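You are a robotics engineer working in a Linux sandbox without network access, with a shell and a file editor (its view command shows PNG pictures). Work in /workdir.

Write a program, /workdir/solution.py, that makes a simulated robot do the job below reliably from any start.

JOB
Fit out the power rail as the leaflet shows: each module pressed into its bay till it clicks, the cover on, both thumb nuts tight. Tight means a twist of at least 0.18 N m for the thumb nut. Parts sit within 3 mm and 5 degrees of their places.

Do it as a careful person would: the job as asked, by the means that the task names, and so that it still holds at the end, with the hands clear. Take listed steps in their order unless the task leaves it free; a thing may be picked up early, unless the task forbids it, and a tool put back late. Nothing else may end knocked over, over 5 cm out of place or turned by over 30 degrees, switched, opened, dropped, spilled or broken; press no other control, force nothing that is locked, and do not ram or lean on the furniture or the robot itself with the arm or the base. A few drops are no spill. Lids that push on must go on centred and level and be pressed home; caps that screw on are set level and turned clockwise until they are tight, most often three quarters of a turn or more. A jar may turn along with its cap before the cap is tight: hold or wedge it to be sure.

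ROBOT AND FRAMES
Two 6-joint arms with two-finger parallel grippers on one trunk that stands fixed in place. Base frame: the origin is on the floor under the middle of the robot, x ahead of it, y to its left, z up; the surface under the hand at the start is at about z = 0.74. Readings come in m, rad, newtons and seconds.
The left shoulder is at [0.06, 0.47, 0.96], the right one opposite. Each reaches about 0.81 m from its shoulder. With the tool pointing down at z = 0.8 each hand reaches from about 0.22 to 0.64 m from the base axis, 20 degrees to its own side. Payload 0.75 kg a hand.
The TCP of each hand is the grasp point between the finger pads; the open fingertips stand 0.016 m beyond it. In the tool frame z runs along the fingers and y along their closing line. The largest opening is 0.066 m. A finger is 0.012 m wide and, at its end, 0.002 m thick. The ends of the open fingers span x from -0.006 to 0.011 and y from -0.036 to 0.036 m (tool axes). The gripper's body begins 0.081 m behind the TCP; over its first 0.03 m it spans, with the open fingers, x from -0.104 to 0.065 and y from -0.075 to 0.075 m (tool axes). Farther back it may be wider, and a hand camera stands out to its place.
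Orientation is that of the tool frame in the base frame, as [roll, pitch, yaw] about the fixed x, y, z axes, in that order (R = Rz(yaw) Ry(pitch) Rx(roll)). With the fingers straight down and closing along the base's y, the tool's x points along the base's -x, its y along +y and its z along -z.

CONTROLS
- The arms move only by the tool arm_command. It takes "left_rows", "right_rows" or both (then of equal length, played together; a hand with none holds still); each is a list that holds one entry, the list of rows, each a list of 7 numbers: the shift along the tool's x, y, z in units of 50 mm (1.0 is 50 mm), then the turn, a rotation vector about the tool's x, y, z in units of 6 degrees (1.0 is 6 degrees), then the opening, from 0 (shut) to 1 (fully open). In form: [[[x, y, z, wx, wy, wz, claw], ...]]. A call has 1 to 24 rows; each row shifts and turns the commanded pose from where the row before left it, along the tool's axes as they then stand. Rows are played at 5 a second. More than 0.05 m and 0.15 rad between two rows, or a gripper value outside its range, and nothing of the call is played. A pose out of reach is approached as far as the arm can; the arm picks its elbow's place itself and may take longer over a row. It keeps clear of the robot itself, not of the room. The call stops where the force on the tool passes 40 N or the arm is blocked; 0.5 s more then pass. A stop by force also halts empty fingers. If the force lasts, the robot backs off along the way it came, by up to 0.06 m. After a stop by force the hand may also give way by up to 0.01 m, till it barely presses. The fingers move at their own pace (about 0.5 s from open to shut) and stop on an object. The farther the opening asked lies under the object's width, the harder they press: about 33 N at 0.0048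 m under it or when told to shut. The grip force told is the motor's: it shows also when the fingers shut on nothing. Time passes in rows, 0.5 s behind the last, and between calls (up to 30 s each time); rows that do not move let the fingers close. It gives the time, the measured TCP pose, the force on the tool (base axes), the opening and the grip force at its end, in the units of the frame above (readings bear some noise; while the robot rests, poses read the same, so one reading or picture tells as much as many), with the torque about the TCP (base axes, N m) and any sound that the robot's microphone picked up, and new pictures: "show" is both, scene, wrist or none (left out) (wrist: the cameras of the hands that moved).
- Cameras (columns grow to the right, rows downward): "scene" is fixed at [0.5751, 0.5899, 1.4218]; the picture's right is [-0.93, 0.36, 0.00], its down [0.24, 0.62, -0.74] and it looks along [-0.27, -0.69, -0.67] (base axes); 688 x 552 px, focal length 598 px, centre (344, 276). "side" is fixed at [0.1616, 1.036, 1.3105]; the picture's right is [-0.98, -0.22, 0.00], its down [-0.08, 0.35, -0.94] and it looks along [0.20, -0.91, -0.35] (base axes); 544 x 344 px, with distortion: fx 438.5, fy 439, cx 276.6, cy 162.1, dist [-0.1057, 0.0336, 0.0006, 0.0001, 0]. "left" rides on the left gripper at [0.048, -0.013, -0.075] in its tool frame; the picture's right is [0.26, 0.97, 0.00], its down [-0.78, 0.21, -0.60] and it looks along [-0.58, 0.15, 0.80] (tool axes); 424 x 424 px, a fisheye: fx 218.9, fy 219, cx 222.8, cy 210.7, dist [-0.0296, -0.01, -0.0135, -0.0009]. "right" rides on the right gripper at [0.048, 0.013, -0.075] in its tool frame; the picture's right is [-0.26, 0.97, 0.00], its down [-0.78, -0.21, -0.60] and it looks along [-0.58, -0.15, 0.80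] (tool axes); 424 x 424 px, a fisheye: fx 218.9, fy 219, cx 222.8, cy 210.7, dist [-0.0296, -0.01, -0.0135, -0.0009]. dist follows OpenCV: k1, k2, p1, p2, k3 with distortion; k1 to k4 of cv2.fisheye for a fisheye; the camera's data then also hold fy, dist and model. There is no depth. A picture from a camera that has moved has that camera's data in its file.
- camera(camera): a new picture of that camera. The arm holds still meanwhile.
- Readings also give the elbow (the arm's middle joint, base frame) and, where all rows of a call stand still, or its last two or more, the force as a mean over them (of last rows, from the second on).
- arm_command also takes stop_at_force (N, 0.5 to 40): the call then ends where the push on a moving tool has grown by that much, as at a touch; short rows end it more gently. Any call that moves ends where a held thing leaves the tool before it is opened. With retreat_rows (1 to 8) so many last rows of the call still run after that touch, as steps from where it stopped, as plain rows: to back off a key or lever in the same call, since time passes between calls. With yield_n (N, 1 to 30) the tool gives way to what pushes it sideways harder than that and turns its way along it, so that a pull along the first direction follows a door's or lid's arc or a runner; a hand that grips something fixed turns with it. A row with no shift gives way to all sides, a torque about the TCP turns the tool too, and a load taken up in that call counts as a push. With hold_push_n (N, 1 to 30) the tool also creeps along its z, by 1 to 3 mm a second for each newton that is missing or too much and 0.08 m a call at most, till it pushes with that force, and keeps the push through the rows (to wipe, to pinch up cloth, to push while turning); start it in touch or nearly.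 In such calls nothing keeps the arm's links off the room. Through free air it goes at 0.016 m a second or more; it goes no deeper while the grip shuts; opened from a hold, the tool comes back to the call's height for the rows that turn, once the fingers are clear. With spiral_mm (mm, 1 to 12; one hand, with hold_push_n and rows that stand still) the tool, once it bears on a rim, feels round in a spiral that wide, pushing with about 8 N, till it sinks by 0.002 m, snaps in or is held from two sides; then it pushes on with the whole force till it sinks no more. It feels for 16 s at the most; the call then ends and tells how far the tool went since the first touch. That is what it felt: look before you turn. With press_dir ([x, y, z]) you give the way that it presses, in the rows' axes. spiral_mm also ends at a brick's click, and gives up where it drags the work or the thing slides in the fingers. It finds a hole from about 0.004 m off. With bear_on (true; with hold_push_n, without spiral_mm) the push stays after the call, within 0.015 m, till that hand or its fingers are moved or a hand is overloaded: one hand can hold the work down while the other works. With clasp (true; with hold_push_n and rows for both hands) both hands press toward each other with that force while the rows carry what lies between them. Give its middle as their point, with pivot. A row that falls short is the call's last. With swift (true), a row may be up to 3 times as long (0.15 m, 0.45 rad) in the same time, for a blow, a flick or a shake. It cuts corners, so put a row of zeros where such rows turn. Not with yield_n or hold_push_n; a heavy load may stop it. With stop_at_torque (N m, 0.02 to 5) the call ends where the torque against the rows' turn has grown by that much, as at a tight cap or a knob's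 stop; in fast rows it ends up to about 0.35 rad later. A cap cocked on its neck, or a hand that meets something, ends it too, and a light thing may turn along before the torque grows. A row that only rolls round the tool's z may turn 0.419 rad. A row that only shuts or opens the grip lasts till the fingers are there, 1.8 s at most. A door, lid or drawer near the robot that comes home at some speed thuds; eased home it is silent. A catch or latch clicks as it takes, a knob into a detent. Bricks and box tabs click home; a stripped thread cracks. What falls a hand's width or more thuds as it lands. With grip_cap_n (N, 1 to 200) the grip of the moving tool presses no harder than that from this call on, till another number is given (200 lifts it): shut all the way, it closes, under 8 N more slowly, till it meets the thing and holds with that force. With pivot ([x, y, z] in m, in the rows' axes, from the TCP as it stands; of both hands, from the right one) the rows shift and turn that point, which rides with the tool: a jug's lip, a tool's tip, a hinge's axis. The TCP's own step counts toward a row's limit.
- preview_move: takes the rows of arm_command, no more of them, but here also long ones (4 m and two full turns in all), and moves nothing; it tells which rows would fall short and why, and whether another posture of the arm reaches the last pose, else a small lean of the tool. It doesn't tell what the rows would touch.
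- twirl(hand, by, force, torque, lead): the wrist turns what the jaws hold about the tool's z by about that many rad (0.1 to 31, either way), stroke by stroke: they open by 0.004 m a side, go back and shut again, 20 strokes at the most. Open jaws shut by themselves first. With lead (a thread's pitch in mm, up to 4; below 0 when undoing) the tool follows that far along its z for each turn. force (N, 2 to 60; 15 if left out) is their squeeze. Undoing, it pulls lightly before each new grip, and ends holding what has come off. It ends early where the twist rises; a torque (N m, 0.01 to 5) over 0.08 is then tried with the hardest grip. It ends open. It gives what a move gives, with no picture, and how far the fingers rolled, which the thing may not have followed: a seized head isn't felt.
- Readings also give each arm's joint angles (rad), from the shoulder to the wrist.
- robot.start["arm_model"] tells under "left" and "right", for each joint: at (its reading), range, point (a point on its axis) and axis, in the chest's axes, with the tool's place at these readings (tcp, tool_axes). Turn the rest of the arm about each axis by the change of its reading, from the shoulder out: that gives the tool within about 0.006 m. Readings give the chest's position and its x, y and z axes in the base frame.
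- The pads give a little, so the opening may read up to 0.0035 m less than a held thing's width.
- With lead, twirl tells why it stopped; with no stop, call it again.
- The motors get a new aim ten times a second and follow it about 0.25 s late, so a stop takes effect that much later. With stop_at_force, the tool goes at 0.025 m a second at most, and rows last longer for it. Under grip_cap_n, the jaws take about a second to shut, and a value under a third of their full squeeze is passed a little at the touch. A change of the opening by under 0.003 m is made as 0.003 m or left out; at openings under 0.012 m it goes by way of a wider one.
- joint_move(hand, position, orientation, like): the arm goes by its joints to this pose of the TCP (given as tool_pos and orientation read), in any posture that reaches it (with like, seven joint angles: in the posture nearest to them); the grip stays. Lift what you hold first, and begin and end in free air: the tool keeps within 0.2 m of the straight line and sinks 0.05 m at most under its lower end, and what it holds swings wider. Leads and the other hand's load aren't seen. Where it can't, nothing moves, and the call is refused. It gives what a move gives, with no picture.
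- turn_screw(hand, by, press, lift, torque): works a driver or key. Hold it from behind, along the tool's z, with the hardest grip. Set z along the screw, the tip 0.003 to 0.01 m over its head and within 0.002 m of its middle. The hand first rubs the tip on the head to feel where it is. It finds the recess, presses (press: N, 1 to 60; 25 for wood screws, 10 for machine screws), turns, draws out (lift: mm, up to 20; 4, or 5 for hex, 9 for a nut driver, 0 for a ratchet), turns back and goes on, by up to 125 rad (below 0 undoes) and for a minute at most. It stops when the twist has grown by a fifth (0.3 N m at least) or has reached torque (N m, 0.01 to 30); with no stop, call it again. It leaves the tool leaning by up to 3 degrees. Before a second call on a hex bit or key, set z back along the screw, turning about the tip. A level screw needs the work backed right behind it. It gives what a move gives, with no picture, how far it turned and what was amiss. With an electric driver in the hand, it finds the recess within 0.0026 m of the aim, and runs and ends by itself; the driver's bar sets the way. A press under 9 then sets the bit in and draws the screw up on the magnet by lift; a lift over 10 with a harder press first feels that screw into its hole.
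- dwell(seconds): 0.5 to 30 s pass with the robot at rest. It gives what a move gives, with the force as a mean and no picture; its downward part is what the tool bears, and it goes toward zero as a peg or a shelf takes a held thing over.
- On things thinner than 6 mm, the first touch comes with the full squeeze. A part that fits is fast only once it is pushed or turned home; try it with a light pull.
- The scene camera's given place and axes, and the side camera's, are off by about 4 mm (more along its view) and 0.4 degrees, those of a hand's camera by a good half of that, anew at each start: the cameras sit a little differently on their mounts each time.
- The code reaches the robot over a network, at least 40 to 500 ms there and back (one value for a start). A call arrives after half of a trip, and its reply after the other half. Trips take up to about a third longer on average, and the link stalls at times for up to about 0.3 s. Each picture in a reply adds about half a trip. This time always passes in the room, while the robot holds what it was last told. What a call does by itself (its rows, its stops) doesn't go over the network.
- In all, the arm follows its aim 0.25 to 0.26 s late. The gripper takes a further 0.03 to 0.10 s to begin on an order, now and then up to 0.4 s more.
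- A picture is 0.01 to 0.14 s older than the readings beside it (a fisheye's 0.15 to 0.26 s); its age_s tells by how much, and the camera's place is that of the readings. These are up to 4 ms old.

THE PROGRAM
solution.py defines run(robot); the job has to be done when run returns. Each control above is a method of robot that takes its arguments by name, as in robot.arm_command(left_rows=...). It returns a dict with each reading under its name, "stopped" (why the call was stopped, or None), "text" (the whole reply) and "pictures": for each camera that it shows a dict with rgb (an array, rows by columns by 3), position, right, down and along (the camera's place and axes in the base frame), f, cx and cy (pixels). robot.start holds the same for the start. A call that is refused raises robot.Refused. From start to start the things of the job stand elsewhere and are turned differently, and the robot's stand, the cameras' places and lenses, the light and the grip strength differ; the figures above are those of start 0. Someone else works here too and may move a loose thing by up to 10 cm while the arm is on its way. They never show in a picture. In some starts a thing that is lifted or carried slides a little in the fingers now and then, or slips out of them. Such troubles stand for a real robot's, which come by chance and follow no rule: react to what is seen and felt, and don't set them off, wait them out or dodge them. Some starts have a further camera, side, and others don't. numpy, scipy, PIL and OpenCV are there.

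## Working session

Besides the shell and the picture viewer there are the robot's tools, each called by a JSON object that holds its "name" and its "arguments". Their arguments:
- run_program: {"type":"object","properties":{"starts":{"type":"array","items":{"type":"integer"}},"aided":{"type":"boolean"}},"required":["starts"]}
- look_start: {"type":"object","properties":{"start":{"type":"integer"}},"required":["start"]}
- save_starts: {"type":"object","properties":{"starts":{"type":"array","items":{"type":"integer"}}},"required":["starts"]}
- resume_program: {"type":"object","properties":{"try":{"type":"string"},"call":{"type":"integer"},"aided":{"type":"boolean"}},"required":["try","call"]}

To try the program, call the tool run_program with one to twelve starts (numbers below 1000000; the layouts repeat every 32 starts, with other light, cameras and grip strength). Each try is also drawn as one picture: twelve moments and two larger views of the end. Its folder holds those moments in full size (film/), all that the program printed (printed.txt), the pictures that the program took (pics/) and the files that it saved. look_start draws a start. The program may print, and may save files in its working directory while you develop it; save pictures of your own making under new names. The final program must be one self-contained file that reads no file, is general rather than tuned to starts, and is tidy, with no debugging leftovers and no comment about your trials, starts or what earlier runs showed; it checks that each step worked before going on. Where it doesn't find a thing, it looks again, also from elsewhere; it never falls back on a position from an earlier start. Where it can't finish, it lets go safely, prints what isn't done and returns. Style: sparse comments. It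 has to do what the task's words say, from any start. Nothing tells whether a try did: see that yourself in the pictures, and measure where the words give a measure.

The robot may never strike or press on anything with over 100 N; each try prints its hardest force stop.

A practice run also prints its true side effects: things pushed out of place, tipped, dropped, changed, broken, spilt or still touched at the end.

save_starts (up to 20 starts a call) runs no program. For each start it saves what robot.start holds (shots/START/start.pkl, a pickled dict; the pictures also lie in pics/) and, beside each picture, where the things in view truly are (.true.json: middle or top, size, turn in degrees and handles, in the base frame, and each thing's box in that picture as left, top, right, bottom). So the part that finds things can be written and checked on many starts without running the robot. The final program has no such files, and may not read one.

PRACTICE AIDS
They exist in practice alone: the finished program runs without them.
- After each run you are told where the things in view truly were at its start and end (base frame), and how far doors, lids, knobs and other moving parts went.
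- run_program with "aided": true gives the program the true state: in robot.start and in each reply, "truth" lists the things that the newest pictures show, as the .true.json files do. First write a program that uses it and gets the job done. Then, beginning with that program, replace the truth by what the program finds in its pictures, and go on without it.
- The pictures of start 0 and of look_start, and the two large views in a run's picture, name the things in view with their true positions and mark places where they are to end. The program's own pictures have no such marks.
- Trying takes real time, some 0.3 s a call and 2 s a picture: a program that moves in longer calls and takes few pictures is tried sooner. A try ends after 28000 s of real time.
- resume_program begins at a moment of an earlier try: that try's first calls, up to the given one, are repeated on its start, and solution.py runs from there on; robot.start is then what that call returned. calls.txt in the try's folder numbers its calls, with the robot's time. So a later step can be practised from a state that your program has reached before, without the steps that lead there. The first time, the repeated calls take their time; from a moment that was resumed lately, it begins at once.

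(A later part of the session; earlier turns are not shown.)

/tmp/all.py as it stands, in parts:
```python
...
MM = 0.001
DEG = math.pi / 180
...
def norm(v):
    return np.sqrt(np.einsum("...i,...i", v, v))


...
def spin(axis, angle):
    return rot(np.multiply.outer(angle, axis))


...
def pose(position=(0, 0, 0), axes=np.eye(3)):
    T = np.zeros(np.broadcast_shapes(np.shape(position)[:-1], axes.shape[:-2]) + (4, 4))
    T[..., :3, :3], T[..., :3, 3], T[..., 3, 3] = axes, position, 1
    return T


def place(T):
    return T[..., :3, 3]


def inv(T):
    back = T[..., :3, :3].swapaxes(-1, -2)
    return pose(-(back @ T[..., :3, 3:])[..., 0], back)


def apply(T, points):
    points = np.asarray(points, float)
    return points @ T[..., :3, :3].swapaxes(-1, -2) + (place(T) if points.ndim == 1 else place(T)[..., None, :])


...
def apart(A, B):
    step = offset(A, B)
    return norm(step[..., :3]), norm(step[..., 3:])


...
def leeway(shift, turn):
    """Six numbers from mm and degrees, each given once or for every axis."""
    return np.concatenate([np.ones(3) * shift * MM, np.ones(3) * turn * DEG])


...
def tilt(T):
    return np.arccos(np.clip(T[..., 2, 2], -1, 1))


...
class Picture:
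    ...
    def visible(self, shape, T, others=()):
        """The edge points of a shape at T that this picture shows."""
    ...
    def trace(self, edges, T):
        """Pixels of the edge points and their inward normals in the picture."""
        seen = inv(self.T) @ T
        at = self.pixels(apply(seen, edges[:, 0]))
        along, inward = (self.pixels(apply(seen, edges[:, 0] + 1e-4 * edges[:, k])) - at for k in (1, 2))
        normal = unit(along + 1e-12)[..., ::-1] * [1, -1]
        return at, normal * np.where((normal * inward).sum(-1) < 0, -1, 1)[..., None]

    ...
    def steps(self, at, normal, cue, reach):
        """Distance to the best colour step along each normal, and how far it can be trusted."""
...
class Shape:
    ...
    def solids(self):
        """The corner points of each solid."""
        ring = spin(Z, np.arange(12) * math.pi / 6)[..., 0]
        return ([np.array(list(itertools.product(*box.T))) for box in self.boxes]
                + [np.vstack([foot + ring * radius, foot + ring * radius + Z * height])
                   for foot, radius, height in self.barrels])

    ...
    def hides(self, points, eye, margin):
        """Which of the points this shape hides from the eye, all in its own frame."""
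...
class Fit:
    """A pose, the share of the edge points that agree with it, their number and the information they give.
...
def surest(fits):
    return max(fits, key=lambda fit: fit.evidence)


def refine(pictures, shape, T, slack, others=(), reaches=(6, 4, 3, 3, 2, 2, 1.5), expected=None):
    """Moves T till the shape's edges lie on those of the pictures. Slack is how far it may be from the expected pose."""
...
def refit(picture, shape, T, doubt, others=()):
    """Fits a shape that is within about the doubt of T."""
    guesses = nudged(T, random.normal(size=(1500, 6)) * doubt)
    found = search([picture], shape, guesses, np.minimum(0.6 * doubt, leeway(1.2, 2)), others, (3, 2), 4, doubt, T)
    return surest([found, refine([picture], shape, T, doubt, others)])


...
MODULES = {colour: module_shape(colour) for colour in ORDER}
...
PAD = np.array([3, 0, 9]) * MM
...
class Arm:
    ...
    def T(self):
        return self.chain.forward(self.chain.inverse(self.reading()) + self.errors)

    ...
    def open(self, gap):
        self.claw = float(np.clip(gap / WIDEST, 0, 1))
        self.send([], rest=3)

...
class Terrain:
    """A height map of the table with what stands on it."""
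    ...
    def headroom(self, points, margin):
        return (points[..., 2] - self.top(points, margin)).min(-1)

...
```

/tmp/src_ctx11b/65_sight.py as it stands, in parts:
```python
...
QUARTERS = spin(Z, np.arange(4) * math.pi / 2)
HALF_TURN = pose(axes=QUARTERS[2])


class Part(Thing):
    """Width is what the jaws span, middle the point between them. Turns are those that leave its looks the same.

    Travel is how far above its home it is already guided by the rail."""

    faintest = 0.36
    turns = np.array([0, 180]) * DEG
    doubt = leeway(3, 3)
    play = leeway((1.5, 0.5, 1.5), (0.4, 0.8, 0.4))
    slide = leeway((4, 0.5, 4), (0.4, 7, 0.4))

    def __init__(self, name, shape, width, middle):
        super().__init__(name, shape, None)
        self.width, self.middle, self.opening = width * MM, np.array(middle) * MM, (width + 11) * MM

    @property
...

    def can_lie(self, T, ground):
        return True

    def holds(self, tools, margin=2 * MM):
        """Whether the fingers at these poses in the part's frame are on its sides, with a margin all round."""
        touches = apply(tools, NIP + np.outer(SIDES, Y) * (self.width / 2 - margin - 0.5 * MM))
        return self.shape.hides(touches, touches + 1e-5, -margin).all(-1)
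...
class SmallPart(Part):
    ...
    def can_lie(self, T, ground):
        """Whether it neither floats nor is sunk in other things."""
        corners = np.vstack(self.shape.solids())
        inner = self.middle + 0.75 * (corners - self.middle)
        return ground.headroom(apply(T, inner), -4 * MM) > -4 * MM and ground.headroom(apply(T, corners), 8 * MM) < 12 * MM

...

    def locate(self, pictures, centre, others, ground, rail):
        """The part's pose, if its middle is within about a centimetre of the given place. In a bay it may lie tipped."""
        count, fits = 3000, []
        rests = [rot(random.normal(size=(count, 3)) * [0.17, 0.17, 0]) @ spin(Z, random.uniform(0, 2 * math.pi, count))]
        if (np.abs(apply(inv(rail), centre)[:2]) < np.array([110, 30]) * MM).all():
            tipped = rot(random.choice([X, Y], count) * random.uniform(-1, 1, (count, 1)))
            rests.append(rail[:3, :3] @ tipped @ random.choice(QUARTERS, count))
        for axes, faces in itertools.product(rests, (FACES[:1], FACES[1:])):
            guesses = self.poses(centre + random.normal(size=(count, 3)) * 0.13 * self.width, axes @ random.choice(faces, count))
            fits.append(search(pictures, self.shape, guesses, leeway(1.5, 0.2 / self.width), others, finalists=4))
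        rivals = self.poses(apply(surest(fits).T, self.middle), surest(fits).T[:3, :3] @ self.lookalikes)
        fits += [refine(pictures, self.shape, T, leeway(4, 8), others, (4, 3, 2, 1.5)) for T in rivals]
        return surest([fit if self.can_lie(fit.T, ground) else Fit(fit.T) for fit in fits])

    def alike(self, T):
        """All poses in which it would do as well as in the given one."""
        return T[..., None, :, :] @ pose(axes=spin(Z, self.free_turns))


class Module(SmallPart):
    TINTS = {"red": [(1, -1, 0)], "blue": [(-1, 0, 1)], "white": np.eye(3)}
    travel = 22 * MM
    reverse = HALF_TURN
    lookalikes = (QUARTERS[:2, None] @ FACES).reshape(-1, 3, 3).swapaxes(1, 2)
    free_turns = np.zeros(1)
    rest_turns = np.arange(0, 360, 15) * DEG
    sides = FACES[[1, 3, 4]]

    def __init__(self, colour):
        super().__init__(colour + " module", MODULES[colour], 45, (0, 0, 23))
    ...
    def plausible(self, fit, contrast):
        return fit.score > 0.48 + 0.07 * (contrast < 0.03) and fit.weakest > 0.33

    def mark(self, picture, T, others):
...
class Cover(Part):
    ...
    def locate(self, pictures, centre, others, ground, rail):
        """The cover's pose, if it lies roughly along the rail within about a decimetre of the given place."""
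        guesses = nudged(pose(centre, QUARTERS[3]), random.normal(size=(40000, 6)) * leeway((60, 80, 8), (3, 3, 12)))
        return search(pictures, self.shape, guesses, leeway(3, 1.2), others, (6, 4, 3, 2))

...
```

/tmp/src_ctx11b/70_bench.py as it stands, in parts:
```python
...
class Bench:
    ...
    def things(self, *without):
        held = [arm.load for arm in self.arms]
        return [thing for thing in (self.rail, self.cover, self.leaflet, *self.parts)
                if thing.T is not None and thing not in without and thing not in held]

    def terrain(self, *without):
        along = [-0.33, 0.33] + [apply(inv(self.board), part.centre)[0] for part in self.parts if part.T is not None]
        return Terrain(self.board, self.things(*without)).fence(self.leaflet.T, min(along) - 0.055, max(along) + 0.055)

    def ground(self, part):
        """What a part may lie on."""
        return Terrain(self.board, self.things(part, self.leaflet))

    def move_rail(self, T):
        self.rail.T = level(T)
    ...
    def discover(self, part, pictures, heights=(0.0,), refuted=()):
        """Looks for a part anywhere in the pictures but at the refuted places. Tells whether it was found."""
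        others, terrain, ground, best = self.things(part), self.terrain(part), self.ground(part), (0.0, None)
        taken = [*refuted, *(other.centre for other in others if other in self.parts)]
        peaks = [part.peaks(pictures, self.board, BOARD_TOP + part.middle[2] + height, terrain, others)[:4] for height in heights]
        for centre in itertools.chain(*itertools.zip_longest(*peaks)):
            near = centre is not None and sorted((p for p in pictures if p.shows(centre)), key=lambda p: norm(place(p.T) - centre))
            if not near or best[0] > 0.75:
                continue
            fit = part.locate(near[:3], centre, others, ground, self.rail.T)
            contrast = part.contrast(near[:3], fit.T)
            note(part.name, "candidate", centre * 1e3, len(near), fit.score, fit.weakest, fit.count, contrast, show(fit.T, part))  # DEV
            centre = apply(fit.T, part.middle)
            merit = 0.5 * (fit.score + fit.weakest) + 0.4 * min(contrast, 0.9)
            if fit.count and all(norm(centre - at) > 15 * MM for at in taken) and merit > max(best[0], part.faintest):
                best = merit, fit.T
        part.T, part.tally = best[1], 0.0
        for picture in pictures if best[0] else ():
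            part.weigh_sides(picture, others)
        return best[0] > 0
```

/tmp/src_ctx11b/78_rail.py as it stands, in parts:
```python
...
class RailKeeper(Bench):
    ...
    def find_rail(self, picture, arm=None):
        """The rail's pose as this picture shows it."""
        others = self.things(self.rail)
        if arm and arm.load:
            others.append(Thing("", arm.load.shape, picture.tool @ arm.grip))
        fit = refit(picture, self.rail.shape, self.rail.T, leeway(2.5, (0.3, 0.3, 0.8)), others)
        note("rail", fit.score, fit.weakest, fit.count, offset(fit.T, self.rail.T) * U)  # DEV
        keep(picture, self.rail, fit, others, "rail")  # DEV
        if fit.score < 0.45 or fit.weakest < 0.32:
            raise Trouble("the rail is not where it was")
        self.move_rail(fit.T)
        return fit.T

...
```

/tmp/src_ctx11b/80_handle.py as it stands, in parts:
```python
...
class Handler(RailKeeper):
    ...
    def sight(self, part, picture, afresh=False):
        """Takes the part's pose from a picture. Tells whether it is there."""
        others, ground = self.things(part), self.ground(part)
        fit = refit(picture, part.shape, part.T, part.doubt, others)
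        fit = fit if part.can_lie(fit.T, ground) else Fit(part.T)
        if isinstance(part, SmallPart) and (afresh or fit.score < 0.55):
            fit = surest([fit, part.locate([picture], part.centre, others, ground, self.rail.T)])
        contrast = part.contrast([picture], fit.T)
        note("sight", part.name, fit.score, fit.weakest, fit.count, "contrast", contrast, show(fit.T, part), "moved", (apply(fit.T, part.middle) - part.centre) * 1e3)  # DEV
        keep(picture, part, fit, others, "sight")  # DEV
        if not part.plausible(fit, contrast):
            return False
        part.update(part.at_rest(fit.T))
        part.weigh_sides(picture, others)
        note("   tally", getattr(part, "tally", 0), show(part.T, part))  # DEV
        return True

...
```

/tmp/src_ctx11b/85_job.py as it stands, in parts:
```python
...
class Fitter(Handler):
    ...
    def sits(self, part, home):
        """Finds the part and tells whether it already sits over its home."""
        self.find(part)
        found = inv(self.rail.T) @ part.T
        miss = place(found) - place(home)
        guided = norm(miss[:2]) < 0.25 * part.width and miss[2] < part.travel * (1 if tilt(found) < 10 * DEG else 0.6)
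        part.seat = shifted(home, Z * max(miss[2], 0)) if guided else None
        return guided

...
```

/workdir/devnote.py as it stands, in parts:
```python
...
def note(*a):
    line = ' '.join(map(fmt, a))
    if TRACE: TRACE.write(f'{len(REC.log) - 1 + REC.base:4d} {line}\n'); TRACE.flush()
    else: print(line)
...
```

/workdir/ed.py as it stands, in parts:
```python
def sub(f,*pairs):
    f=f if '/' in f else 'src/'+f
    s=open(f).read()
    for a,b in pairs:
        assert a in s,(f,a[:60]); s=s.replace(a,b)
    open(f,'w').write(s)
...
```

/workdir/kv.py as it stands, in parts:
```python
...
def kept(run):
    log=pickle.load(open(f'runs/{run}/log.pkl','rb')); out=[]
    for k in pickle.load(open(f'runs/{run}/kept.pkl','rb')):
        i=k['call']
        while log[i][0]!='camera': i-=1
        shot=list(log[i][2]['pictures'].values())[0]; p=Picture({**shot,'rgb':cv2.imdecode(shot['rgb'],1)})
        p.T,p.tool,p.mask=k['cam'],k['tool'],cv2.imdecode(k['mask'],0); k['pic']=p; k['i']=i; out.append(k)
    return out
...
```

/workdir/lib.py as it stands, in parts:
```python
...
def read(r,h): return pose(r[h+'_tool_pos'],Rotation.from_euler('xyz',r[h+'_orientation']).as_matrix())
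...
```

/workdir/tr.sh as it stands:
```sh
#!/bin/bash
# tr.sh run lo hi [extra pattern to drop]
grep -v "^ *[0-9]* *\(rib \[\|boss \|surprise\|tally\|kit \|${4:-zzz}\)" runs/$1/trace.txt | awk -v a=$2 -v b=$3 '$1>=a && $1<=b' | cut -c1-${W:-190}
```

View /workdir/v/a.png

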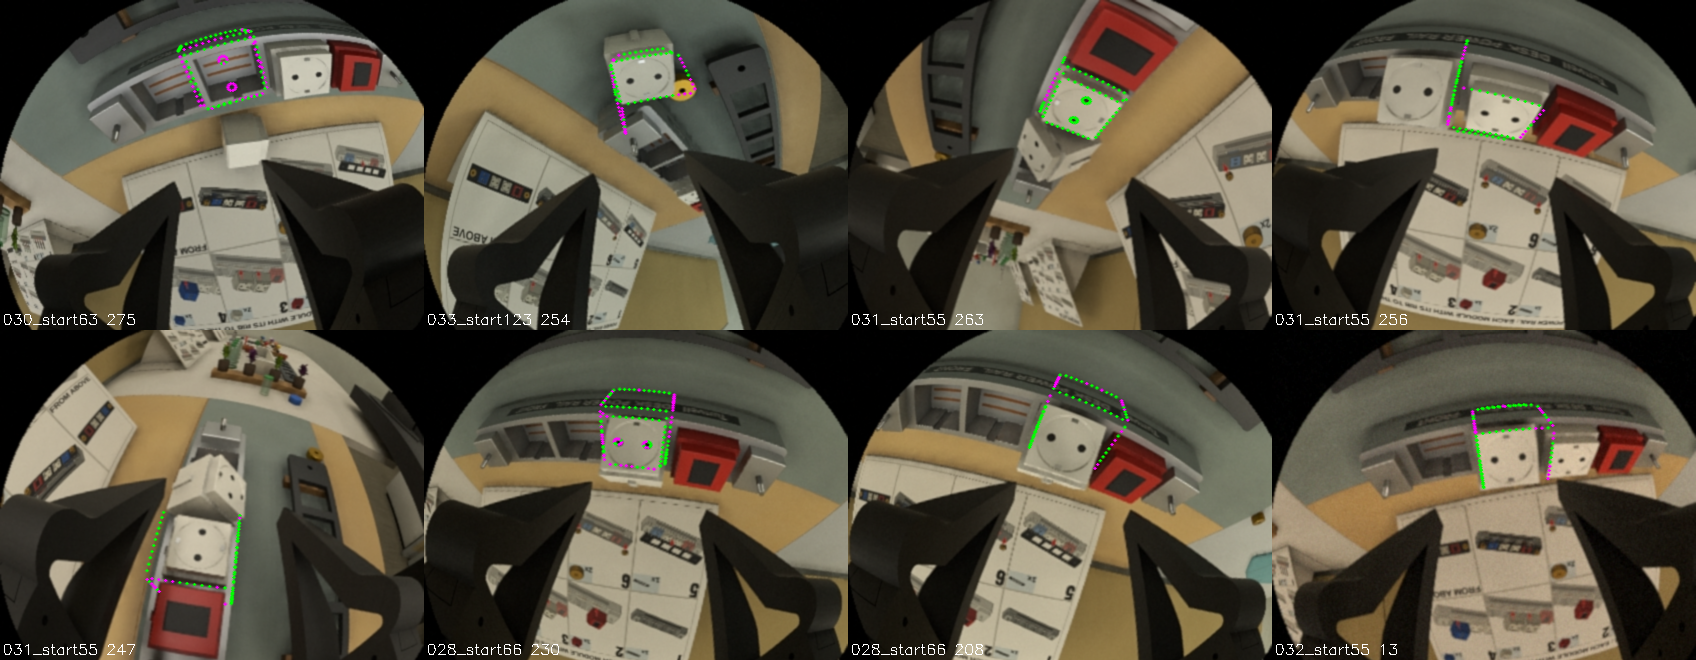

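```bash
cd /workdir && cat > t.py <<'E'
from ed import *
sub('65_sight.py',
('''class Part(Thing):
''','''class Setting:
    """What a part lies among, and how clearly a picture shows each edge point of the rail."""

    def __init__(self, bench, part, picture):
        self.others, self.ground = bench.things(part), Terrain(bench.board, bench.things(part, bench.leaflet))
        rail, rest = bench.rail, bench.things(part, bench.rail)
        self.rail, self.eye = refit(picture, rail.shape, rail.T, RAIL_DOUBT, rest).T, place(picture.T)
        edges = picture.visible(rail.shape, self.rail, rest)
        distance, trust = picture.steps(*picture.trace(edges, self.rail), edges[:, 3], 1.5)
        self.points, self.seen = apply(self.rail, edges[:, 0]), trust * np.exp(-0.5 * (distance / 0.8) ** 2)

    def shows_through(self, shape, T):
        behind = self.seen[shape.hides(apply(inv(T), self.points), apply(inv(T), self.eye), -2 * MM)]
        return behind.sum() > 0.3 * len(behind) + 4


class Part(Thing):
'''),
('''HALF_TURN = pose(axes=QUARTERS[2])
''','''HALF_TURN = pose(axes=QUARTERS[2])
RAIL_DOUBT = leeway(2.5, (0.3, 0.3, 0.8))
'''),
('''    def can_lie(self, T, ground):
        return True
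''','''    def can_lie(self, T, setting):
        return True

    def alike(self, T):
        """All poses in which it would do as well as in the given one."""
        return T[..., None, :, :] @ pose(axes=spin(Z, self.free_turns))
'''),
('''
    def alike(self, T):
        """All poses in which it would do as well as in the given one."""
        return T[..., None, :, :] @ pose(axes=spin(Z, self.free_turns))


class Module''','''

class Module'''),
('''    turns = np.array([0, 180]) * DEG
''','''    turns = free_turns = np.array([0, 180]) * DEG
'''),
('''    def can_lie(self, T, ground):
        """Whether it neither floats nor is sunk in other things."""
        corners = np.vstack(self.shape.solids())
        inner = self.middle + 0.75 * (corners - self.middle)
        return ground.headroom(apply(T, inner), -4 * MM) > -4 * MM and ground.headroom(apply(T, corners), 8 * MM) < 12 * MM
''','''    def can_lie(self, T, setting):
        """Whether it neither floats, nor is sunk in other things, nor lets them be seen through it."""
        corners = np.vstack(self.shape.solids())
        sunk = setting.ground.headroom(apply(T, self.middle + 0.75 * (corners - self.middle)), -4 * MM) < -4 * MM
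        floats = setting.ground.headroom(apply(T, corners), 8 * MM) > 12 * MM
        return not (sunk or floats or setting.shows_through(self.shape, T))

    def rivals(self, pictures, T, slack, others):
        """Fits of the poses that look much like the given one, beginning with itself."""
        poses = self.poses(apply(T, self.middle), T[:3, :3] @ self.lookalikes)
        return [refine(pictures, self.shape, rival, slack, others, (4, 3, 2, 1.5)) for rival in poses]
'''),
('''    def locate(self, pictures, centre, others, ground, rail):
        """The part's pose, if its middle is within about a centimetre of the given place. In a bay it may lie tipped."""
        count, fits = 3000, []
''','''    def locate(self, pictures, centre, setting):
        """The part's pose, if its middle is within about a centimetre of the given place. In a bay it may lie tipped."""
        count, fits, rail, others = 3000, [], setting.rail, setting.others
'''),
('''        rivals = self.poses(apply(surest(fits).T, self.middle), surest(fits).T[:3, :3] @ self.lookalikes)
        fits += [refine(pictures, self.shape, T, leeway(4, 8), others, (4, 3, 2, 1.5)) for T in rivals]
        return surest([fit if self.can_lie(fit.T, ground) else Fit(fit.T) for fit in fits])
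''','''        likely = surest([fit for fit in fits if self.can_lie(fit.T, setting)] or fits)
        fits = [likely, *self.rivals(pictures, likely.T, leeway(4, 8), others)]
        return surest([fit if self.can_lie(fit.T, setting) else Fit(fit.T) for fit in fits])
'''),
('''        return fit.score > 0.48 + 0.07 * (contrast < 0.03) and fit.weakest > 0.33
''','''        coloured = contrast > 0.3 or self.colour == "white"
        return coloured and fit.score > 0.48 + 0.07 * (contrast < 0.03) and fit.weakest > 0.33

    def weigh_sides(self, picture, others):
        """First makes sure that it is not a quarter turn off, which only its top tells."""
        own, *rivals = self.rivals([picture], self.T, leeway(2, 3), others)
        if surest(rivals).evidence > max(own.evidence, 0) + 6:
            note("   RIVAL", own.score, own.evidence, surest(rivals).score, surest(rivals).evidence)  # DEV
            self.T, self.tally = surest(rivals).T, 0.0
        super().weigh_sides(picture, others)
'''),
('''    def locate(self, pictures, centre, others, ground, rail):
''','''    def locate(self, pictures, centre, setting):
'''),
('leeway(3, 1.2), others, (6, 4, 3, 2))','leeway(3, 1.2), setting.others, (6, 4, 3, 2))'),
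)
sub('70_bench.py',
('''    def ground(self, part):
        """What a part may lie on."""
        return Terrain(self.board, self.things(part, self.leaflet))

''',''),
('others, terrain, ground, best = self.things(part), self.terrain(part), self.ground(part), (0.0, None)','others, terrain, best = self.things(part), self.terrain(part), (0.0, None)'),
('part.locate(near[:3], centre, others, ground, self.rail.T)','part.locate(near[:3], centre, Setting(self, part, near[0]))'))
sub('78_rail.py',('self.rail.T, leeway(2.5, (0.3, 0.3, 0.8)), others)','self.rail.T, RAIL_DOUBT, others)'))
sub('80_handle.py',
('''        others, ground = self.things(part), self.ground(part)
''','''        others, setting = self.things(part), Setting(self, part, picture)
'''),
('part.can_lie(fit.T, ground)','part.can_lie(fit.T, setting)'),
('part.centre, others, ground, self.rail.T)','part.centre, setting)'))
sub('85_job.py',
('''        guided = norm(miss[:2]) < 0.25 * part.width and miss[2] < part.travel * (1 if tilt(found) < 10 * DEG else 0.6)
''','''        true = apart(part.alike(home), found)[1].min() < 11 * DEG and self.setbacks < 5
        guided = norm(miss[:2]) < 0.25 * part.width and miss[2] < part.travel * (1 if true else 0.6)
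'''))
E
python t.py; grep -n "ground\|\.locate(" src/* sweep.py surv.py | grep -v "^src/65"; cat build.sh dev.py; cat src/60*
```

```text
src/70_bench.py:192:            fit = part.locate(near[:3], centre, Setting(self, part, near[0]))
src/80_handle.py:27:            fit = surest([fit, part.locate([picture], part.centre, setting)])
#!/bin/bash
# build.sh [experiment]  : dev build;  build.sh final : final build
cd /workdir
if [ "$1" = final ]; then cat src/*.py | python3 strip.py > solution.py; else cat src/*.py $1 dev.py > solution.py; fi
python3 -m py_compile solution.py && wc -l solution.py


# ---- development harness
import pickle, time, traceback, os, sys
np.set_printoptions(precision=2, suppress=True, linewidth=200)
U = np.array([1e3] * 3 + [1 / DEG] * 3)
exec(open('/workdir/devnote.py').read())
class Recorder:
    def __init__(s, robot):
        s.robot, s.start, s.Refused, s.log, s.t = robot, robot.start, robot.Refused, [], time.time()
        s.log.append(('start', {}, s.slim(robot.start))); s.inside = s.base = 0
    def slim(s, r):
        r = dict(r)
        r['pictures'] = {k: {**p, 'rgb': cv2.imencode('.png', np.asarray(p['rgb']))[1]} for k, p in r.get('pictures', {}).items() if k in ('left', 'right')}
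        return r
    def __getattr__(s, name):
        if name.startswith('__'): raise AttributeError(name)
        def call(**kw):
            t = time.time(); r = getattr(s.robot, name)(**kw); s.inside += time.time() - t
            s.log.append((name, kw, s.slim(r)))
            if name == 'camera' and r.get('truth'):
                note('  TRUE', *[f"{t['name'][-6:]} {t.get('centre')} {t.get('yaw'), t.get('tilt')}" for t in r['truth'] if t['name'] in ('thumb nut', 'power rail')])
            if r.get('stopped'): note('  STOP', r['stopped'][:200])
            for l in r.get('text', '').split('\n'):
                if not l.startswith(('left_', 'right_', 'left joints', 'right joints', 'clock', 'chest')) and 'stops so far' not in l and l.strip() and name != 'camera' and l not in str(r.get('stopped')): note('  TEXT', l[:200])
            return r
        return call
def checkpoint(b, label):
    d = dict(closed=b.rail.shape is CLOSED, fitted=4 - sum(isinstance(p, Module) for p in b.parts), call=len(REC.log) - 1 + REC.base, start={k: v for k, v in REC.start.items() if k != 'pictures'}, pics=REC.log[0][2]['pictures'], board=b.board,
             things=[{k: v for k, v in vars(t).items() if k != 'shape'} for t in (b.rail, b.cover, b.leaflet, *b.parts)],
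             arms=[{**{k: v for k, v in vars(a).items() if k not in ('robot', 'chain', 'load', 'reply')}, 'reply': {k: v for k, v in a.reply.items() if k != 'pictures'},
                    'load': a.load and [b.cover, *b.parts].index(a.load) + 1} for a in b.arms])
    pickle.dump(d, open(f'ck_{label}.pkl', 'wb')); note('CHECKPOINT', label)
def restore(cls, robot, file):
    d = pickle.load(open('/workdir/runs/' + file, 'rb'))
    robot.start = {**d['start'], 'pictures': {k: {**p, 'rgb': cv2.imdecode(p['rgb'], 1)} for k, p in d['pics'].items()}}; robot.base = d['call']
    robot.log[0] = ('start', {}, robot.slim(robot.start))
    b = cls(robot); b.board = d['board']
    things = [Thing('', CLOSED if d.get('closed') else RAIL, None), Cover(), Thing('', LEAFLET, None)] + [Nut() if 'nut' in t['name'] else Module(t['name'].split()[0]) for t in d['things'][3:]]
    for t, v in zip(things, d['things']): vars(t).update(v)
    if not d.get('closed'): things[0].shape = with_modules(d.get('fitted', 0))
    b.rail, b.cover, b.leaflet, *b.parts = things
    for a, v in zip(b.arms, d['arms']): vars(a).update(v); a.load = v['load'] and [b.cover, *b.parts][v['load'] - 1]
    return b
_run = run
def run(robot):
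    global REC, TRACE
    REC = Recorder(robot); TRACE = open('trace.txt', 'w')
    try: _run(REC)
    except Exception: print(traceback.format_exc()[-900:]); note(traceback.format_exc())
    print('calls', len(REC.log) - 1, 'pictures', sum(e[0] == 'camera' for e in REC.log), 'real', round(time.time() - REC.t), 'in calls', round(REC.inside), 'cpu', round(time.process_time()), 'clock', [e[2]['clock'] for e in REC.log if 'clock' in e[2]][-1])
    pickle.dump(REC.log, open('log.pkl', 'wb')); pickle.dump(KEPT, open('kept.pkl', 'wb'))
def resume(cls, robot, run, label, call):
    """The checkpoint's knowledge, with the arms as they are after the given call."""
    b = restore(cls, robot, f'{run}/ck_{label}.pkl'); robot.base = call
    log = pickle.load(open(f'/workdir/runs/{run}/log.pkl', 'rb'))[:call + 1]
    for a in b.arms:
        a.reply = log[0][2]; a.command = a.reading()
        for n, kw, r in log[1:]:
            if n == 'camera': continue
            a.reply = {k: v for k, v in r.items() if k != 'pictures'}
            for row in kw.get(a.side + '_rows', [[]])[0]:
                a.command = a.command @ pose(np.array(row[:3]) * .05, rot(np.array(row[3:6]) * 6 * DEG)); a.claw = row[6]
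            if r['stopped'] and a.side + '_rows' in kw: a.command = a.reading()
    return b


# ---------------------------------------------------------------- things and the room between them

class Thing:
    """Its seat is its pose on the rail, once it is there."""

    def __init__(self, name, shape, T):
        self.name, self.shape, self.T, self.seat = name, shape, T, None


class Terrain:
    """A height map of the table with what stands on it."""

    CELL = 2 * MM
    CORNER = np.array([0.0, -0.8])
    SIZE = (500, 800)
    GRID = np.stack(np.meshgrid(*(np.arange(n) for n in SIZE), [0], indexing="ij"), -1)[:, :, 0] * CELL + [*CORNER, 0]

    def __init__(self, board, things):
        self.table = board[2, 3] - 0.01
        along, back, _ = np.moveaxis(apply(inv(board), self.GRID), -1, 0)
        height = np.where(back < -0.175, -0.02, 0.01 * ((np.abs(along) < 0.31) & (np.abs(back) < 0.105)))
        height = np.where((np.abs(np.abs(along) - 0.1) < 0.006) & (np.abs(back + 0.058) < 0.035), 0.022, height)
        self.along, self.height = along, np.float32(self.table + height)
        for thing in things:
            for solid in thing.shape.solids():
                corners = apply(thing.T, solid)
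                patch = np.zeros(self.SIZE, np.uint8)
                cv2.fillConvexPoly(patch, cv2.convexHull(self.cells(corners)[:, ::-1]), 1)
                self.height = np.maximum(self.height, patch * np.float32(corners[:, 2].max()))
        self.grown = {}

    def fence(self, leaflet, left, right):
        """Adds the leaflet, and room at both ends for other people's things."""
        beyond = np.maximum(left - self.along, self.along - right)
        height = np.where(beyond > 0, np.where(beyond > 0.065, 0.12, 0.03), -np.inf)
        along, back, _ = np.moveaxis(apply(inv(level(leaflet)), self.GRID), -1, 0)
        height = np.where((np.abs(along) < 0.218) & (back > -0.008), np.minimum(0.026 + 1.75 * back, 0.28), height)
        self.height = np.maximum(self.height, np.float32(self.table + height))
        return self

    def cells(self, points):
        cells = np.round((points[..., :2] - self.CORNER) / self.CELL).astype(np.int32)
        return np.clip(cells, 0, np.array(self.SIZE, np.int32) - 1)

    def top(self, points, margin):
        """The highest level within the margin of each point; with a margin below zero, the lowest."""
        radius = round(margin / self.CELL)
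        if radius not in self.grown:
            disc = cv2.getStructuringElement(cv2.MORPH_ELLIPSE, (2 * abs(radius) + 1,) * 2)
            self.grown[radius] = (cv2.dilate if radius > 0 else cv2.erode)(self.height, disc)
        cells = self.cells(points)
        return self.grown[radius][cells[..., 0], cells[..., 1]]

    def headroom(self, points, margin):
        return (points[..., 2] - self.top(points, margin)).min(-1)

    def clears(self, tools, gap, aside=0.0, above=0.0):
        """Whether the hand at each pose stays clear, with so much more to spare sideways and below."""
        blades = np.vstack(both_fingers(BLADE, gap))
        body = np.vstack(both_fingers(KNUCKLE, gap) + BODY)
        return ((self.headroom(apply(tools, blades), 2 * MM + aside) > 1.5 * MM + above)
                & (self.headroom(apply(tools, body), 6 * MM + aside) > 4 * MM + above))

    def open_between(self, eyes, target, keep_off):
        along = np.linspace(0, 1, 30)[:, None]
        near = target + unit(eyes - target) * keep_off
        return self.headroom(near[:, None] + along * (eyes - near)[:, None], 2 * MM) > 0
```

```bash
cd /workdir && W=170 ./tr.sh 033_start106 20 118 "step\|start \[\|moved \[" | head -70; python kv.py 033_start106 84 122; grep -h " gap 4[5-9]\.[0-9]* \[" runs/03[013]*/trace.txt | wc -l
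```

```text
  26 blue module candidate [570.0 285.6 773.0] 6 0.74 0.68 223.41 1.02 (571.0 289.2 773.3 tilt 0.5 yaw -121.7)
  26 red module candidate [468.3 -273.4 773.0] 5 0.80 0.74 223.09 0.95 (473.2 -284.2 774.7 tilt 0.3 yaw -175.4)
  26 white module candidate [505.9 274.2 773.0] 5 0.75 0.71 228.09 0.53 (497.8 267.1 774.3 tilt 0.5 yaw -153.2)
  26 white module candidate [584.5 -254.6 773.0] 7 0.74 0.65 212.94 0.62 (567.5 -251.4 774.3 tilt 1.3 yaw 5.9)
  26 thumb nut candidate [605.2 -186.8 760.0] 8 0.68 0.67 62.44 0.88 (611.5 -187.6 752.4 tilt 89.4 yaw -82.3)
  26 thumb nut candidate [365.4 227.6 760.0] 3 0.44 0.43 80.59 0.65 (362.0 226.4 750.9 tilt 158.6 yaw 170.7)
  26 thumb nut candidate [597.2 -186.7 760.0] 8 0.00 0.00 0 0.87 (611.8 -187.9 752.1 tilt 47.8 yaw -69.4)
  26 thumb nut candidate [601.6 241.2 760.0] 8 0.23 0.11 53.60 0.26 (602.3 241.9 759.6 tilt 40.9 yaw -168.0)
  26 thumb nut candidate [600.8 161.2 760.0] 8 0.23 0.16 42.61 0.26 (596.1 161.9 759.6 tilt 113.1 yaw -88.3)
  29 sight thumb nut 0.77 0.67 53.06 contrast 0.90 (615.2 -187.0 749.2 tilt 89.6 yaw 100.9) moved [3.64 0.63 -3.19]
  29 plan thumb nut left inf lean 172.50 closing [0.00 1.00 0.00] rests 2582 
  29 plan thumb nut left inf lean 172.50 closing [0.00 1.00 0.00] rests 2582 
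  29 plan thumb nut left inf lean 172.50 closing [0.00 1.00 0.00] rests 2582 
  29 plan thumb nut right 7.77 lean 105.00 closing [0.00 1.00 0.00] rests 2582 DARING
  32 sight thumb nut 0.70 0.57 50.71 contrast 0.78 (612.2 -188.3 749.0 tilt 88.3 yaw 110.4) moved [-2.91 -1.31 -0.15]
  36 at grasp [-0.24 -0.72 -0.93 0.32 0.01 -0.09] [2.40 1.20 -3.30]
  37 gap 24.50 [0.78 -1.16 -0.35 0.20 -0.31 -0.15] [9.26 5.85 -0.65]
  38    lift [0.82 -0.28 28.2 0.01 -0.15 0.01] [6.60 4.50 -3.80]
  39 grip 0.73 0.74 39.43 [1.04 -0.08 -1.73 -0.01 0.92 0.05] [0.03 -0.00 -0.01 0.01 0.43 -0.03] gap 24.50
  41   STOP stopped in row 11 (right hand): the held thing left the tool; the commanded pose is now the measured one
  41 TROUBLE the thumb nut slipped out
  43    lift [-0.29 0.03 39.5 0.09 0.11 -0.22] [0.00 0.30 -4.30]
  47 rail from afar 0.83 0.82 447.57 [1.72 1.11 -0.71 -0.08 -0.53 -0.13]
  47 CHECKPOINT survey
  50 sight red module 0.85 0.82 108.37 contrast 0.99 (474.5 -283.9 772.8 tilt 0.4 yaw 4.6) moved [1.28 0.28 0.58]
  50 plan red module right 3.80 lean 30.00 closing [-0.00 -1.00 0.00] rests 520 
  53 sight red module 0.84 0.80 96.53 contrast 0.88 (472.2 -285.3 772.7 tilt 0.3 yaw -175.1) moved [-2.25 -1.32 -0.09]
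  57 at grasp [1.14 0.46 0.31 -0.06 -0.17 -0.03] [6.90 2.00 -1.70]
  58 gap 43.90 [0.94 0.36 0.32 -0.07 -0.11 -0.03] [7.71 2.85 -0.25]
  59    lift [-1.96 -0.83 24.9 -0.22 0.49 -0.06] [2.20 1.10 -3.60]
  60 grip 0.79 0.79 70.12 [0.00 -0.03 -0.36 -0.13 0.23 0.14] [0.04 -0.00 0.03 0.00 0.07 -0.00] gap 43.90
  60 next inf 3.72
  61   STOP stopped in row 5 (right hand): the held thing left the tool; the commanded pose is now the measured one
  61 TROUBLE the red module slipped out
  63    lift [-0.60 -0.48 37.9 -0.17 0.32 -0.23] [-0.80 0.40 -2.80]
  67 rail from afar 0.83 0.81 448.89 [0.52 -0.89 -0.49 -0.02 -0.55 0.09]
  70 sight red module 0.84 0.81 108.21 contrast 0.99 (469.1 -286.4 773.0 tilt 0.4 yaw -178.7) moved [-1.02 -0.80 0.20]
  70 plan red module right 3.80 lean 30.00 closing [-0.00 -1.00 0.00] rests 524 
  73 sight red module 0.83 0.79 96.32 contrast 0.92 (467.7 -287.1 772.5 tilt 0.4 yaw -178.6) moved [-1.43 -0.66 -0.47]
  76 at grasp [0.37 0.63 -0.10 0.29 0.02 -0.05] [0.50 1.30 1.60]
  77 gap 43.90 [0.08 0.24 -0.29 0.29 0.13 0.06] [-1.99 -0.11 3.17]
  78    lift [-1.24 -1.26 24.6 -0.37 0.89 0.08] [2.00 0.50 -4.00]
  79 grip 0.80 0.80 69.16 [0.10 -0.03 -0.07 -0.00 0.24 0.02] [0.07 0.00 0.06 -0.00 0.14 0.00] gap 43.90
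  79 next inf 3.73
  83 put down (492.0 -9.7 772.2 tilt 0.2 yaw -0.6) [1.36 -0.85 1.56 -0.09 0.07 -0.18] [-5.80 -9.00 6.00]
  86 plan red module left 0.18 lean 40.00 closing [-0.00 -1.00 0.00] rests 524 
  92 sight red module 0.80 0.79 94.50 contrast 0.63 (493.6 -8.4 773.0 tilt 2.5 yaw -0.7) moved [1.61 1.24 0.80]
  96 at grasp [-0.24 1.96 -2.58 0.41 0.35 0.36] [-1.00 1.80 0.10]
  97 gap 46.40 [0.17 -0.07 -1.47 0.13 0.04 -0.07] [1.58 -2.33 -0.14]
 100 plan red module left 0.36 lean 40.00 closing [0.00 1.00 0.00] rests 524 
 104 sight red module 0.82 0.77 102.25 contrast 1.15 (495.2 -9.2 772.5 tilt 0.7 yaw -1.2) moved [1.54 -0.73 -0.44]
 107 at grasp [-0.09 -0.20 -0.27 -0.28 0.00 -0.19] [1.00 -2.10 1.30]
 108 gap 46.40 [0.11 0.18 -0.35 -0.13 -0.22 -0.03] [0.49 -1.45 3.35]
 111 plan red module left 2.20 lean 40.00 closing [0.00 1.00 0.00] rests 524 
 114 sight red module 0.83 0.79 98.33 contrast 1.13 (494.4 -10.5 773.7 tilt 0.5 yaw -1.1) moved [-0.80 -1.29 1.17]
 118 at grasp [0.29 0.12 0.58 -0.37 -0.13 -0.10] [1.30 -1.90 1.10]
9
```

View /workdir/v/a.png

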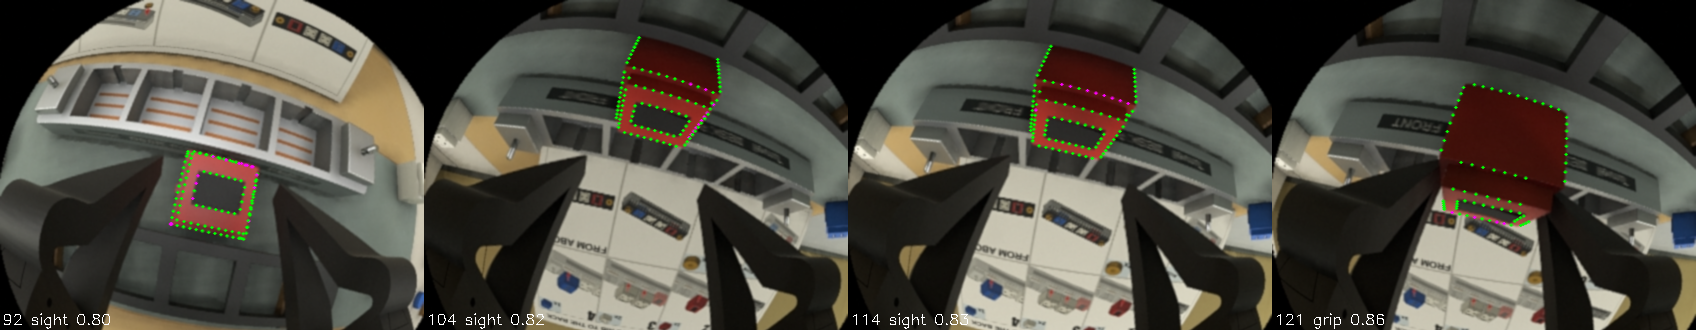

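```bash
cd /workdir && for f in runs/03[013]*/trace.txt; do grep -v "rib \[\|tally" $f | grep -B3 " gap 4[5-9]\.[0-9]* \[" | grep "plan\|gap" | sed "s|^|$(dirname $f | cut -c6-) |" | cut -c1-130; done; cat > t2.py <<'E'
from kv import *
rows=[]
for run in sorted(os.path.basename(r) for r in glob.glob('runs/03[013]_*')):
    tr=open(f'runs/{run}/trace.txt').read().split('\n')
    lifts={int(l.split()[0])+1 for l in tr if ' lift ' in l}
    for k in kept(run):
        if k['tag']=='grip' and k['kind'] in MODULES and k['i'] in lifts and k['score']>.6:
            g=inv(k['T'])@k['tool']
            if abs(g[1,1])>.9:
                tips=apply(g,np.array([[-2,0,17],[8.5,0,17]])*MM)
                rows.append((180-tilt(g)/DEG,apply(g,PAD)[2]*1e3,tips[:,2].min()*1e3,tips[tips[:,2].argmin(),0]*1e3))
rows=np.array(rows); print(len(rows)); print(np.percentile(rows,[0,10,50,90,100],axis=0)); print(rows[np.argsort(rows[:,2])][:12])
E
python t2.py
```

```text
030_start47   92 gap 46.50 [-3.30 -0.42 -2.57 -0.31 -0.04 0.27] [-0.14 -1.13 3.86]
030_start63  288 gap 45.80 [0.83 0.64 -0.10 0.18 0.12 -0.09] [4.28 4.50 -0.73]
030_start63  359 gap 46.60 [-0.94 -0.75 -3.04 -0.31 0.01 -0.28] [-1.48 -2.31 2.29]
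031_start58  205 gap 46.40 [0.22 0.76 -1.20 -0.18 0.05 -0.21] [2.72 3.42 -0.64]
031_start60   76 gap 46.50 [-0.34 -0.35 -3.06 0.12 0.27 -0.05] [8.20 -4.66 -0.24]
033_start104  209 gap 46.50 [-0.95 -0.09 0.03 -0.13 -0.14 0.21] [0.99 1.06 -0.47]
033_start106   97 gap 46.40 [0.17 -0.07 -1.47 0.13 0.04 -0.07] [1.58 -2.33 -0.14]
033_start106  108 gap 46.40 [0.11 0.18 -0.35 -0.13 -0.22 -0.03] [0.49 -1.45 3.35]
033_start87  327 gap 46.40 [0.19 0.09 -2.18 -0.37 -0.28 0.37] [6.24 6.75 -0.63]
29
[[  0.08  33.07  23.83  -9.3 ]
 [  0.29  33.99  24.77  -5.1 ]
 [ 29.7   34.79  25.78  -1.05]
 [ 51.52  35.52  26.75   4.09]
 [100.06  36.39  31.94   5.5 ]]
[[29.7  33.26 23.83  0.04]
 [40.78 33.95 24.63  1.36]
 [40.79 34.   24.68 -2.29]
 [20.58 34.04 24.8   2.31]
 [19.95 34.06 24.83 -2.75]
 [29.04 34.4  24.98  0.6 ]
 [ 0.3  33.07 25.07  4.08]
 [29.88 34.62 25.19 -0.32]
 [50.05 34.36 25.39 -3.62]
 [30.55 34.85 25.42 -0.49]
 [49.18 34.84 25.45 -3.09]
 [50.22 34.86 25.52 -4.03]]
```

```bash
cd /workdir && cat src/50_arm*; sed -n 1,30p src/00_head.py
```

```text
# ---------------------------------------------------------------- moving an arm

class Arm:
    """One arm. The poses it takes and tells are true ones: the errors of its readings are taken out."""

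    STRETCH = 0.597
    STIFFNESS = np.array([500, 295, 450, 200, 190, 100])
    STILL = np.array([0.5, 0.5, 0.8, 2.5, 2.0, 3.0]) * 1e-3

    def __init__(self, robot, side):
        self.robot, self.side = robot, side
        self.outward = 1 if side == "left" else -1
        self.chain = Chain(robot.start, side)
        self.reply = robot.start
        self.command = self.reading()
        self.claw = min(self.gap / WIDEST, 1.0)
        self.errors = np.zeros(6)
        self.mount = inv(self.command) @ Picture(robot.start["pictures"][side]).T
        # How far each joint rests from its aim after moving up and after moving down its range.
        self.lag = np.array([[-2.5, -6, -8, -4, 1, -3], [2.5, 36, 2, 3, 8, 4]]) * 1e-3
        self.load = self.grip = None

    def reading(self):
        axes = Rotation.from_euler("xyz", self.reply[self.side + "_orientation"]).as_matrix()
        return pose(self.reply[self.side + "_tool_pos"], axes)

    @property
    def T(self):
        return self.chain.forward(self.chain.inverse(self.reading()) + self.errors)

    @property
    def gap(self):
        return self.reply[self.side + "_finger_gap"]

    @property
    def force(self):
        return np.array(self.reply.get(self.side + "_mean force", self.reply[self.side + "_contact_force"]))

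    @property
    def twist(self):
        return self.reply[self.side + "_torque"][2]

    def angles(self, T):
        return self.chain.inverse(T) - self.errors

    def strain(self, T):
        """Zero for a comfortable pose, infinite for one that is out of reach."""
        q = self.angles(T)
        wrist = self.chain.wrist(T)
        stretch = norm(wrist)
        margin = np.minimum(q - self.chain.limits[0], self.chain.limits[1] - q).min(-1)
        off_trunk = wrist[..., 0] > np.where(wrist[..., 2] > -0.04, 0.1, 0.15)
        possible = (stretch < self.STRETCH - 0.004) & (stretch > 0.27) & (margin > 0.04) & (q[..., 4] > 0.3) & off_trunk
        effort = ((np.maximum(stretch - 0.56, 0) / 0.04) ** 2 + (stretch > 0.585) + np.maximum(0.33 - stretch, 0) / 0.06
                  + np.maximum(0.6 - q[..., 4], 0) + np.maximum(0.25 - margin, 0))
        return np.where(possible, effort, np.inf)

    def within_reach(self, T):
        wrist = self.chain.wrist(T)
        spare = np.sqrt(np.maximum(self.STRETCH ** 2 - wrist[..., 2] ** 2, 0)) - norm(wrist[..., :2])
        return shifted(T, unit(wrist * [1, 1, 0]) * np.minimum(spare, 0)[..., None])

    def lag_scale(self, T):
        """The shoulder's friction grows with the arm's overhang."""
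        scale = np.ones((2, 6))
        scale[1, 1] = norm((place(T) - self.chain.shoulder)[:2]) / 0.6
        return scale

    def send(self, aims, rest=1, **options):
        """Plays commanded poses as they are. Tells whether the call ran to its end."""
        rows = []
        for aim in aims:
            distance, angle = apart(aim, self.command)
            count = max(1, math.ceil(distance / 0.048), math.ceil(angle / 0.145))
            for point in between(self.command, aim, np.arange(1, count + 1) / count):
                step = inv(self.command) @ point
                rows.append([*(place(step) / 0.05).tolist(), *(rotvec(step) / (6 * DEG)).tolist(), self.claw])
                self.command = point
        rows += [[0.0] * 6 + [self.claw]] * rest
        self.heard = ""
        for first in range(0, len(rows), 24):
            self.reply = self.robot.arm_command(**{self.side + "_rows": [rows[first:first + 24]]}, **options)
            self.heard += self.reply["text"]
            if self.reply["stopped"]:
                self.command = self.reading()
            if self.load and self.gap < 8 * MM:
                part, self.load = self.load, None
                part.T = self.T @ self.grip
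                raise Trouble(f"the {part.name} slipped out")
            if self.reply["stopped"]:
                return False
        return True

    def follow(self, path, free=True, **options):
        """Goes through true poses, aiming past each by the joints' friction."""
        q, lag = self.chain.inverse(self.reading()), self.lag * self.lag_scale(self.T)
        aim = np.clip(self.chain.inverse(self.command), q - lag.max(0), q - lag.min(0))
        began, falling, aims = q, np.zeros(6, int), []
        for T in self.within_reach(np.reshape(path, (-1, 4, 4))):
            goal = self.angles(T)
            moves = np.abs(goal - q) > self.STILL
            falling = np.where(moves, goal < q, falling)
            aim = np.where(moves, goal - np.choose(falling, self.lag * self.lag_scale(T)), aim)
            q = np.where(moves, goal, q)
            aims.append(self.chain.forward(aim))
        if not self.send(aims, **options):
            return False
        if free:
            rests = self.chain.inverse(self.reading()) - aim
            surprise = (rests - np.choose(falling, self.lag * self.lag_scale(self.T))) * (np.abs(q - began) > 2 * self.STILL)
            note("      surprise", self.side[0], surprise * 1e3, falling, self.lag * 1e3)  # DEV
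            self.learn(surprise, falling)
        return True

    def learn(self, surprise, falling):
        """Where the joints rest elsewhere than was thought, the commanded pose has drifted or their friction differs."""
        lost = np.abs(surprise).max() > 0.045
        self.command = self.chain.forward(self.chain.inverse(self.command) + surprise * (1 if lost else 0.4))
        if not lost:
            self.lag += 0.15 * surprise * np.where(falling == [[0], [1]], 1, -1)

    def line(self, A, B, step=12 * MM):
        distance, angle = apart(A, B)
        count = max(1, math.ceil(distance / step), math.ceil(angle / 0.12))
        return between(A, B, np.arange(1, count + 1) / count)

    def through(self, marks, step):
        marks = [self.T, *marks]
        return np.concatenate([self.line(a, b, step) for a, b in zip(marks, marks[1:])])

    def sweep(self, A, B):
        """From A to B by the joints, never lower than the straight line."""
        a, b = self.chain.inverse(A), self.chain.inverse(B)
        count = max(1, math.ceil(np.abs(b - a).max() / 0.12), math.ceil(apart(A, B)[0] / 0.035))
        shares = np.arange(1, count + 1) / count
        path = self.chain.forward(a + np.outer(shares, b - a))
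        path[:, 2, 3] = np.maximum(path[:, 2, 3], A[2, 3] + shares * (B[2, 3] - A[2, 3]))
        return self.within_reach(path)

    def go(self, T, step=12 * MM, **options):
        return self.follow(self.line(self.T, T, step), **options)

    def settle(self, T, tolerance=0.7 * MM, tries=3):
        """Corrects the last millimetres. The wrist moves in jerks, so it is left alone where it can be."""
        for _ in range(tries):
            miss = offset(T, self.T)
            if norm(miss[3:]) > 0.6 * DEG:
                self.go(T)
            elif norm(miss[:3]) > tolerance:
                q = self.chain.inverse(self.T)
                J = self.chain.jacobian(q)[:3, :3]
                q[:3] += J.T @ np.linalg.solve(J @ J.T + 0.08 ** 2 * np.eye(3), miss[:3])
                self.follow(self.chain.forward(q))

    def bear(self, path, force, point, **options):
        """Goes through poses in touch with something, aiming past them so that the joints' springs
        exert a force at a point of the tool. The shoulder keeps bearing down throughout."""
        path = self.within_reach(np.reshape(path, (-1, 4, 4)))
        q, falling, aims = self.chain.inverse(self.reading()), None, []
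        for T, load in zip(path, np.broadcast_to(force, (len(path), 3))):
            goal = self.angles(T)
            torques = self.chain.jacobian(goal).T @ np.concatenate([load, np.cross(T[:3, :3] @ point, load)])
            moves = np.abs(goal - q) > 2 * self.STILL
            falling = np.where(moves, goal < q, torques < 0 if falling is None else falling) & (np.arange(6) != 1)
            q = np.where(moves, goal, q)
            aims.append(self.chain.forward(goal + torques / self.STIFFNESS - np.choose(falling, self.lag * self.lag_scale(T))))
        return self.send(aims, **options)

    def open(self, gap):
        self.claw = float(np.clip(gap / WIDEST, 0, 1))
        self.send([], rest=3)

    def shoot(self):
        """A new picture, with its true place and with the fingers masked."""
        picture = Picture(self.robot.camera(camera=self.side)["pictures"][self.side])
        picture.angles, picture.tool = self.chain.inverse(self.reading()), self.T
        picture.T = picture.tool @ self.mount
        for solid in both_fingers(BLADE, self.gap) + both_fingers(KNUCKLE, self.gap):
            picture.blank(apply(picture.tool, solid))
        picture.mask[370:] = 0
        return picture

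    def find_mount(self):
        """Finds where the camera really sits from where it sees the open fingers."""
        picture = Picture(self.robot.camera(camera=self.side)["pictures"][self.side])
        picture.T = self.mount
        guesses = nudged(np.eye(4), random.normal(size=(1500, 6)) * leeway(2.5, 0.15))
        fit = search([picture], finger_shape(self.gap), guesses, leeway(1, 0.05), finalists=3)
        if fit.score > 0.5:
            self.mount = inv(fit.T) @ self.mount
"""Fits out the power rail: four modules, the cover and two thumb nuts."""
import copy
import itertools
import math

import cv2
import numpy as np
from scipy.optimize import least_squares
from scipy.spatial.transform import Rotation

X, Y, Z = np.eye(3)
MM = 0.001
DEG = math.pi / 180
SIDES = (-1, 1)
random = np.random.default_rng(0)


class Trouble(Exception):
    """A step did not work."""


# ---------------------------------------------------------------- poses (4 x 4, single or stacked)

def norm(v):
    return np.sqrt(np.einsum("...i,...i", v, v))


def unit(v):
    return v / norm(v)[..., None]
```

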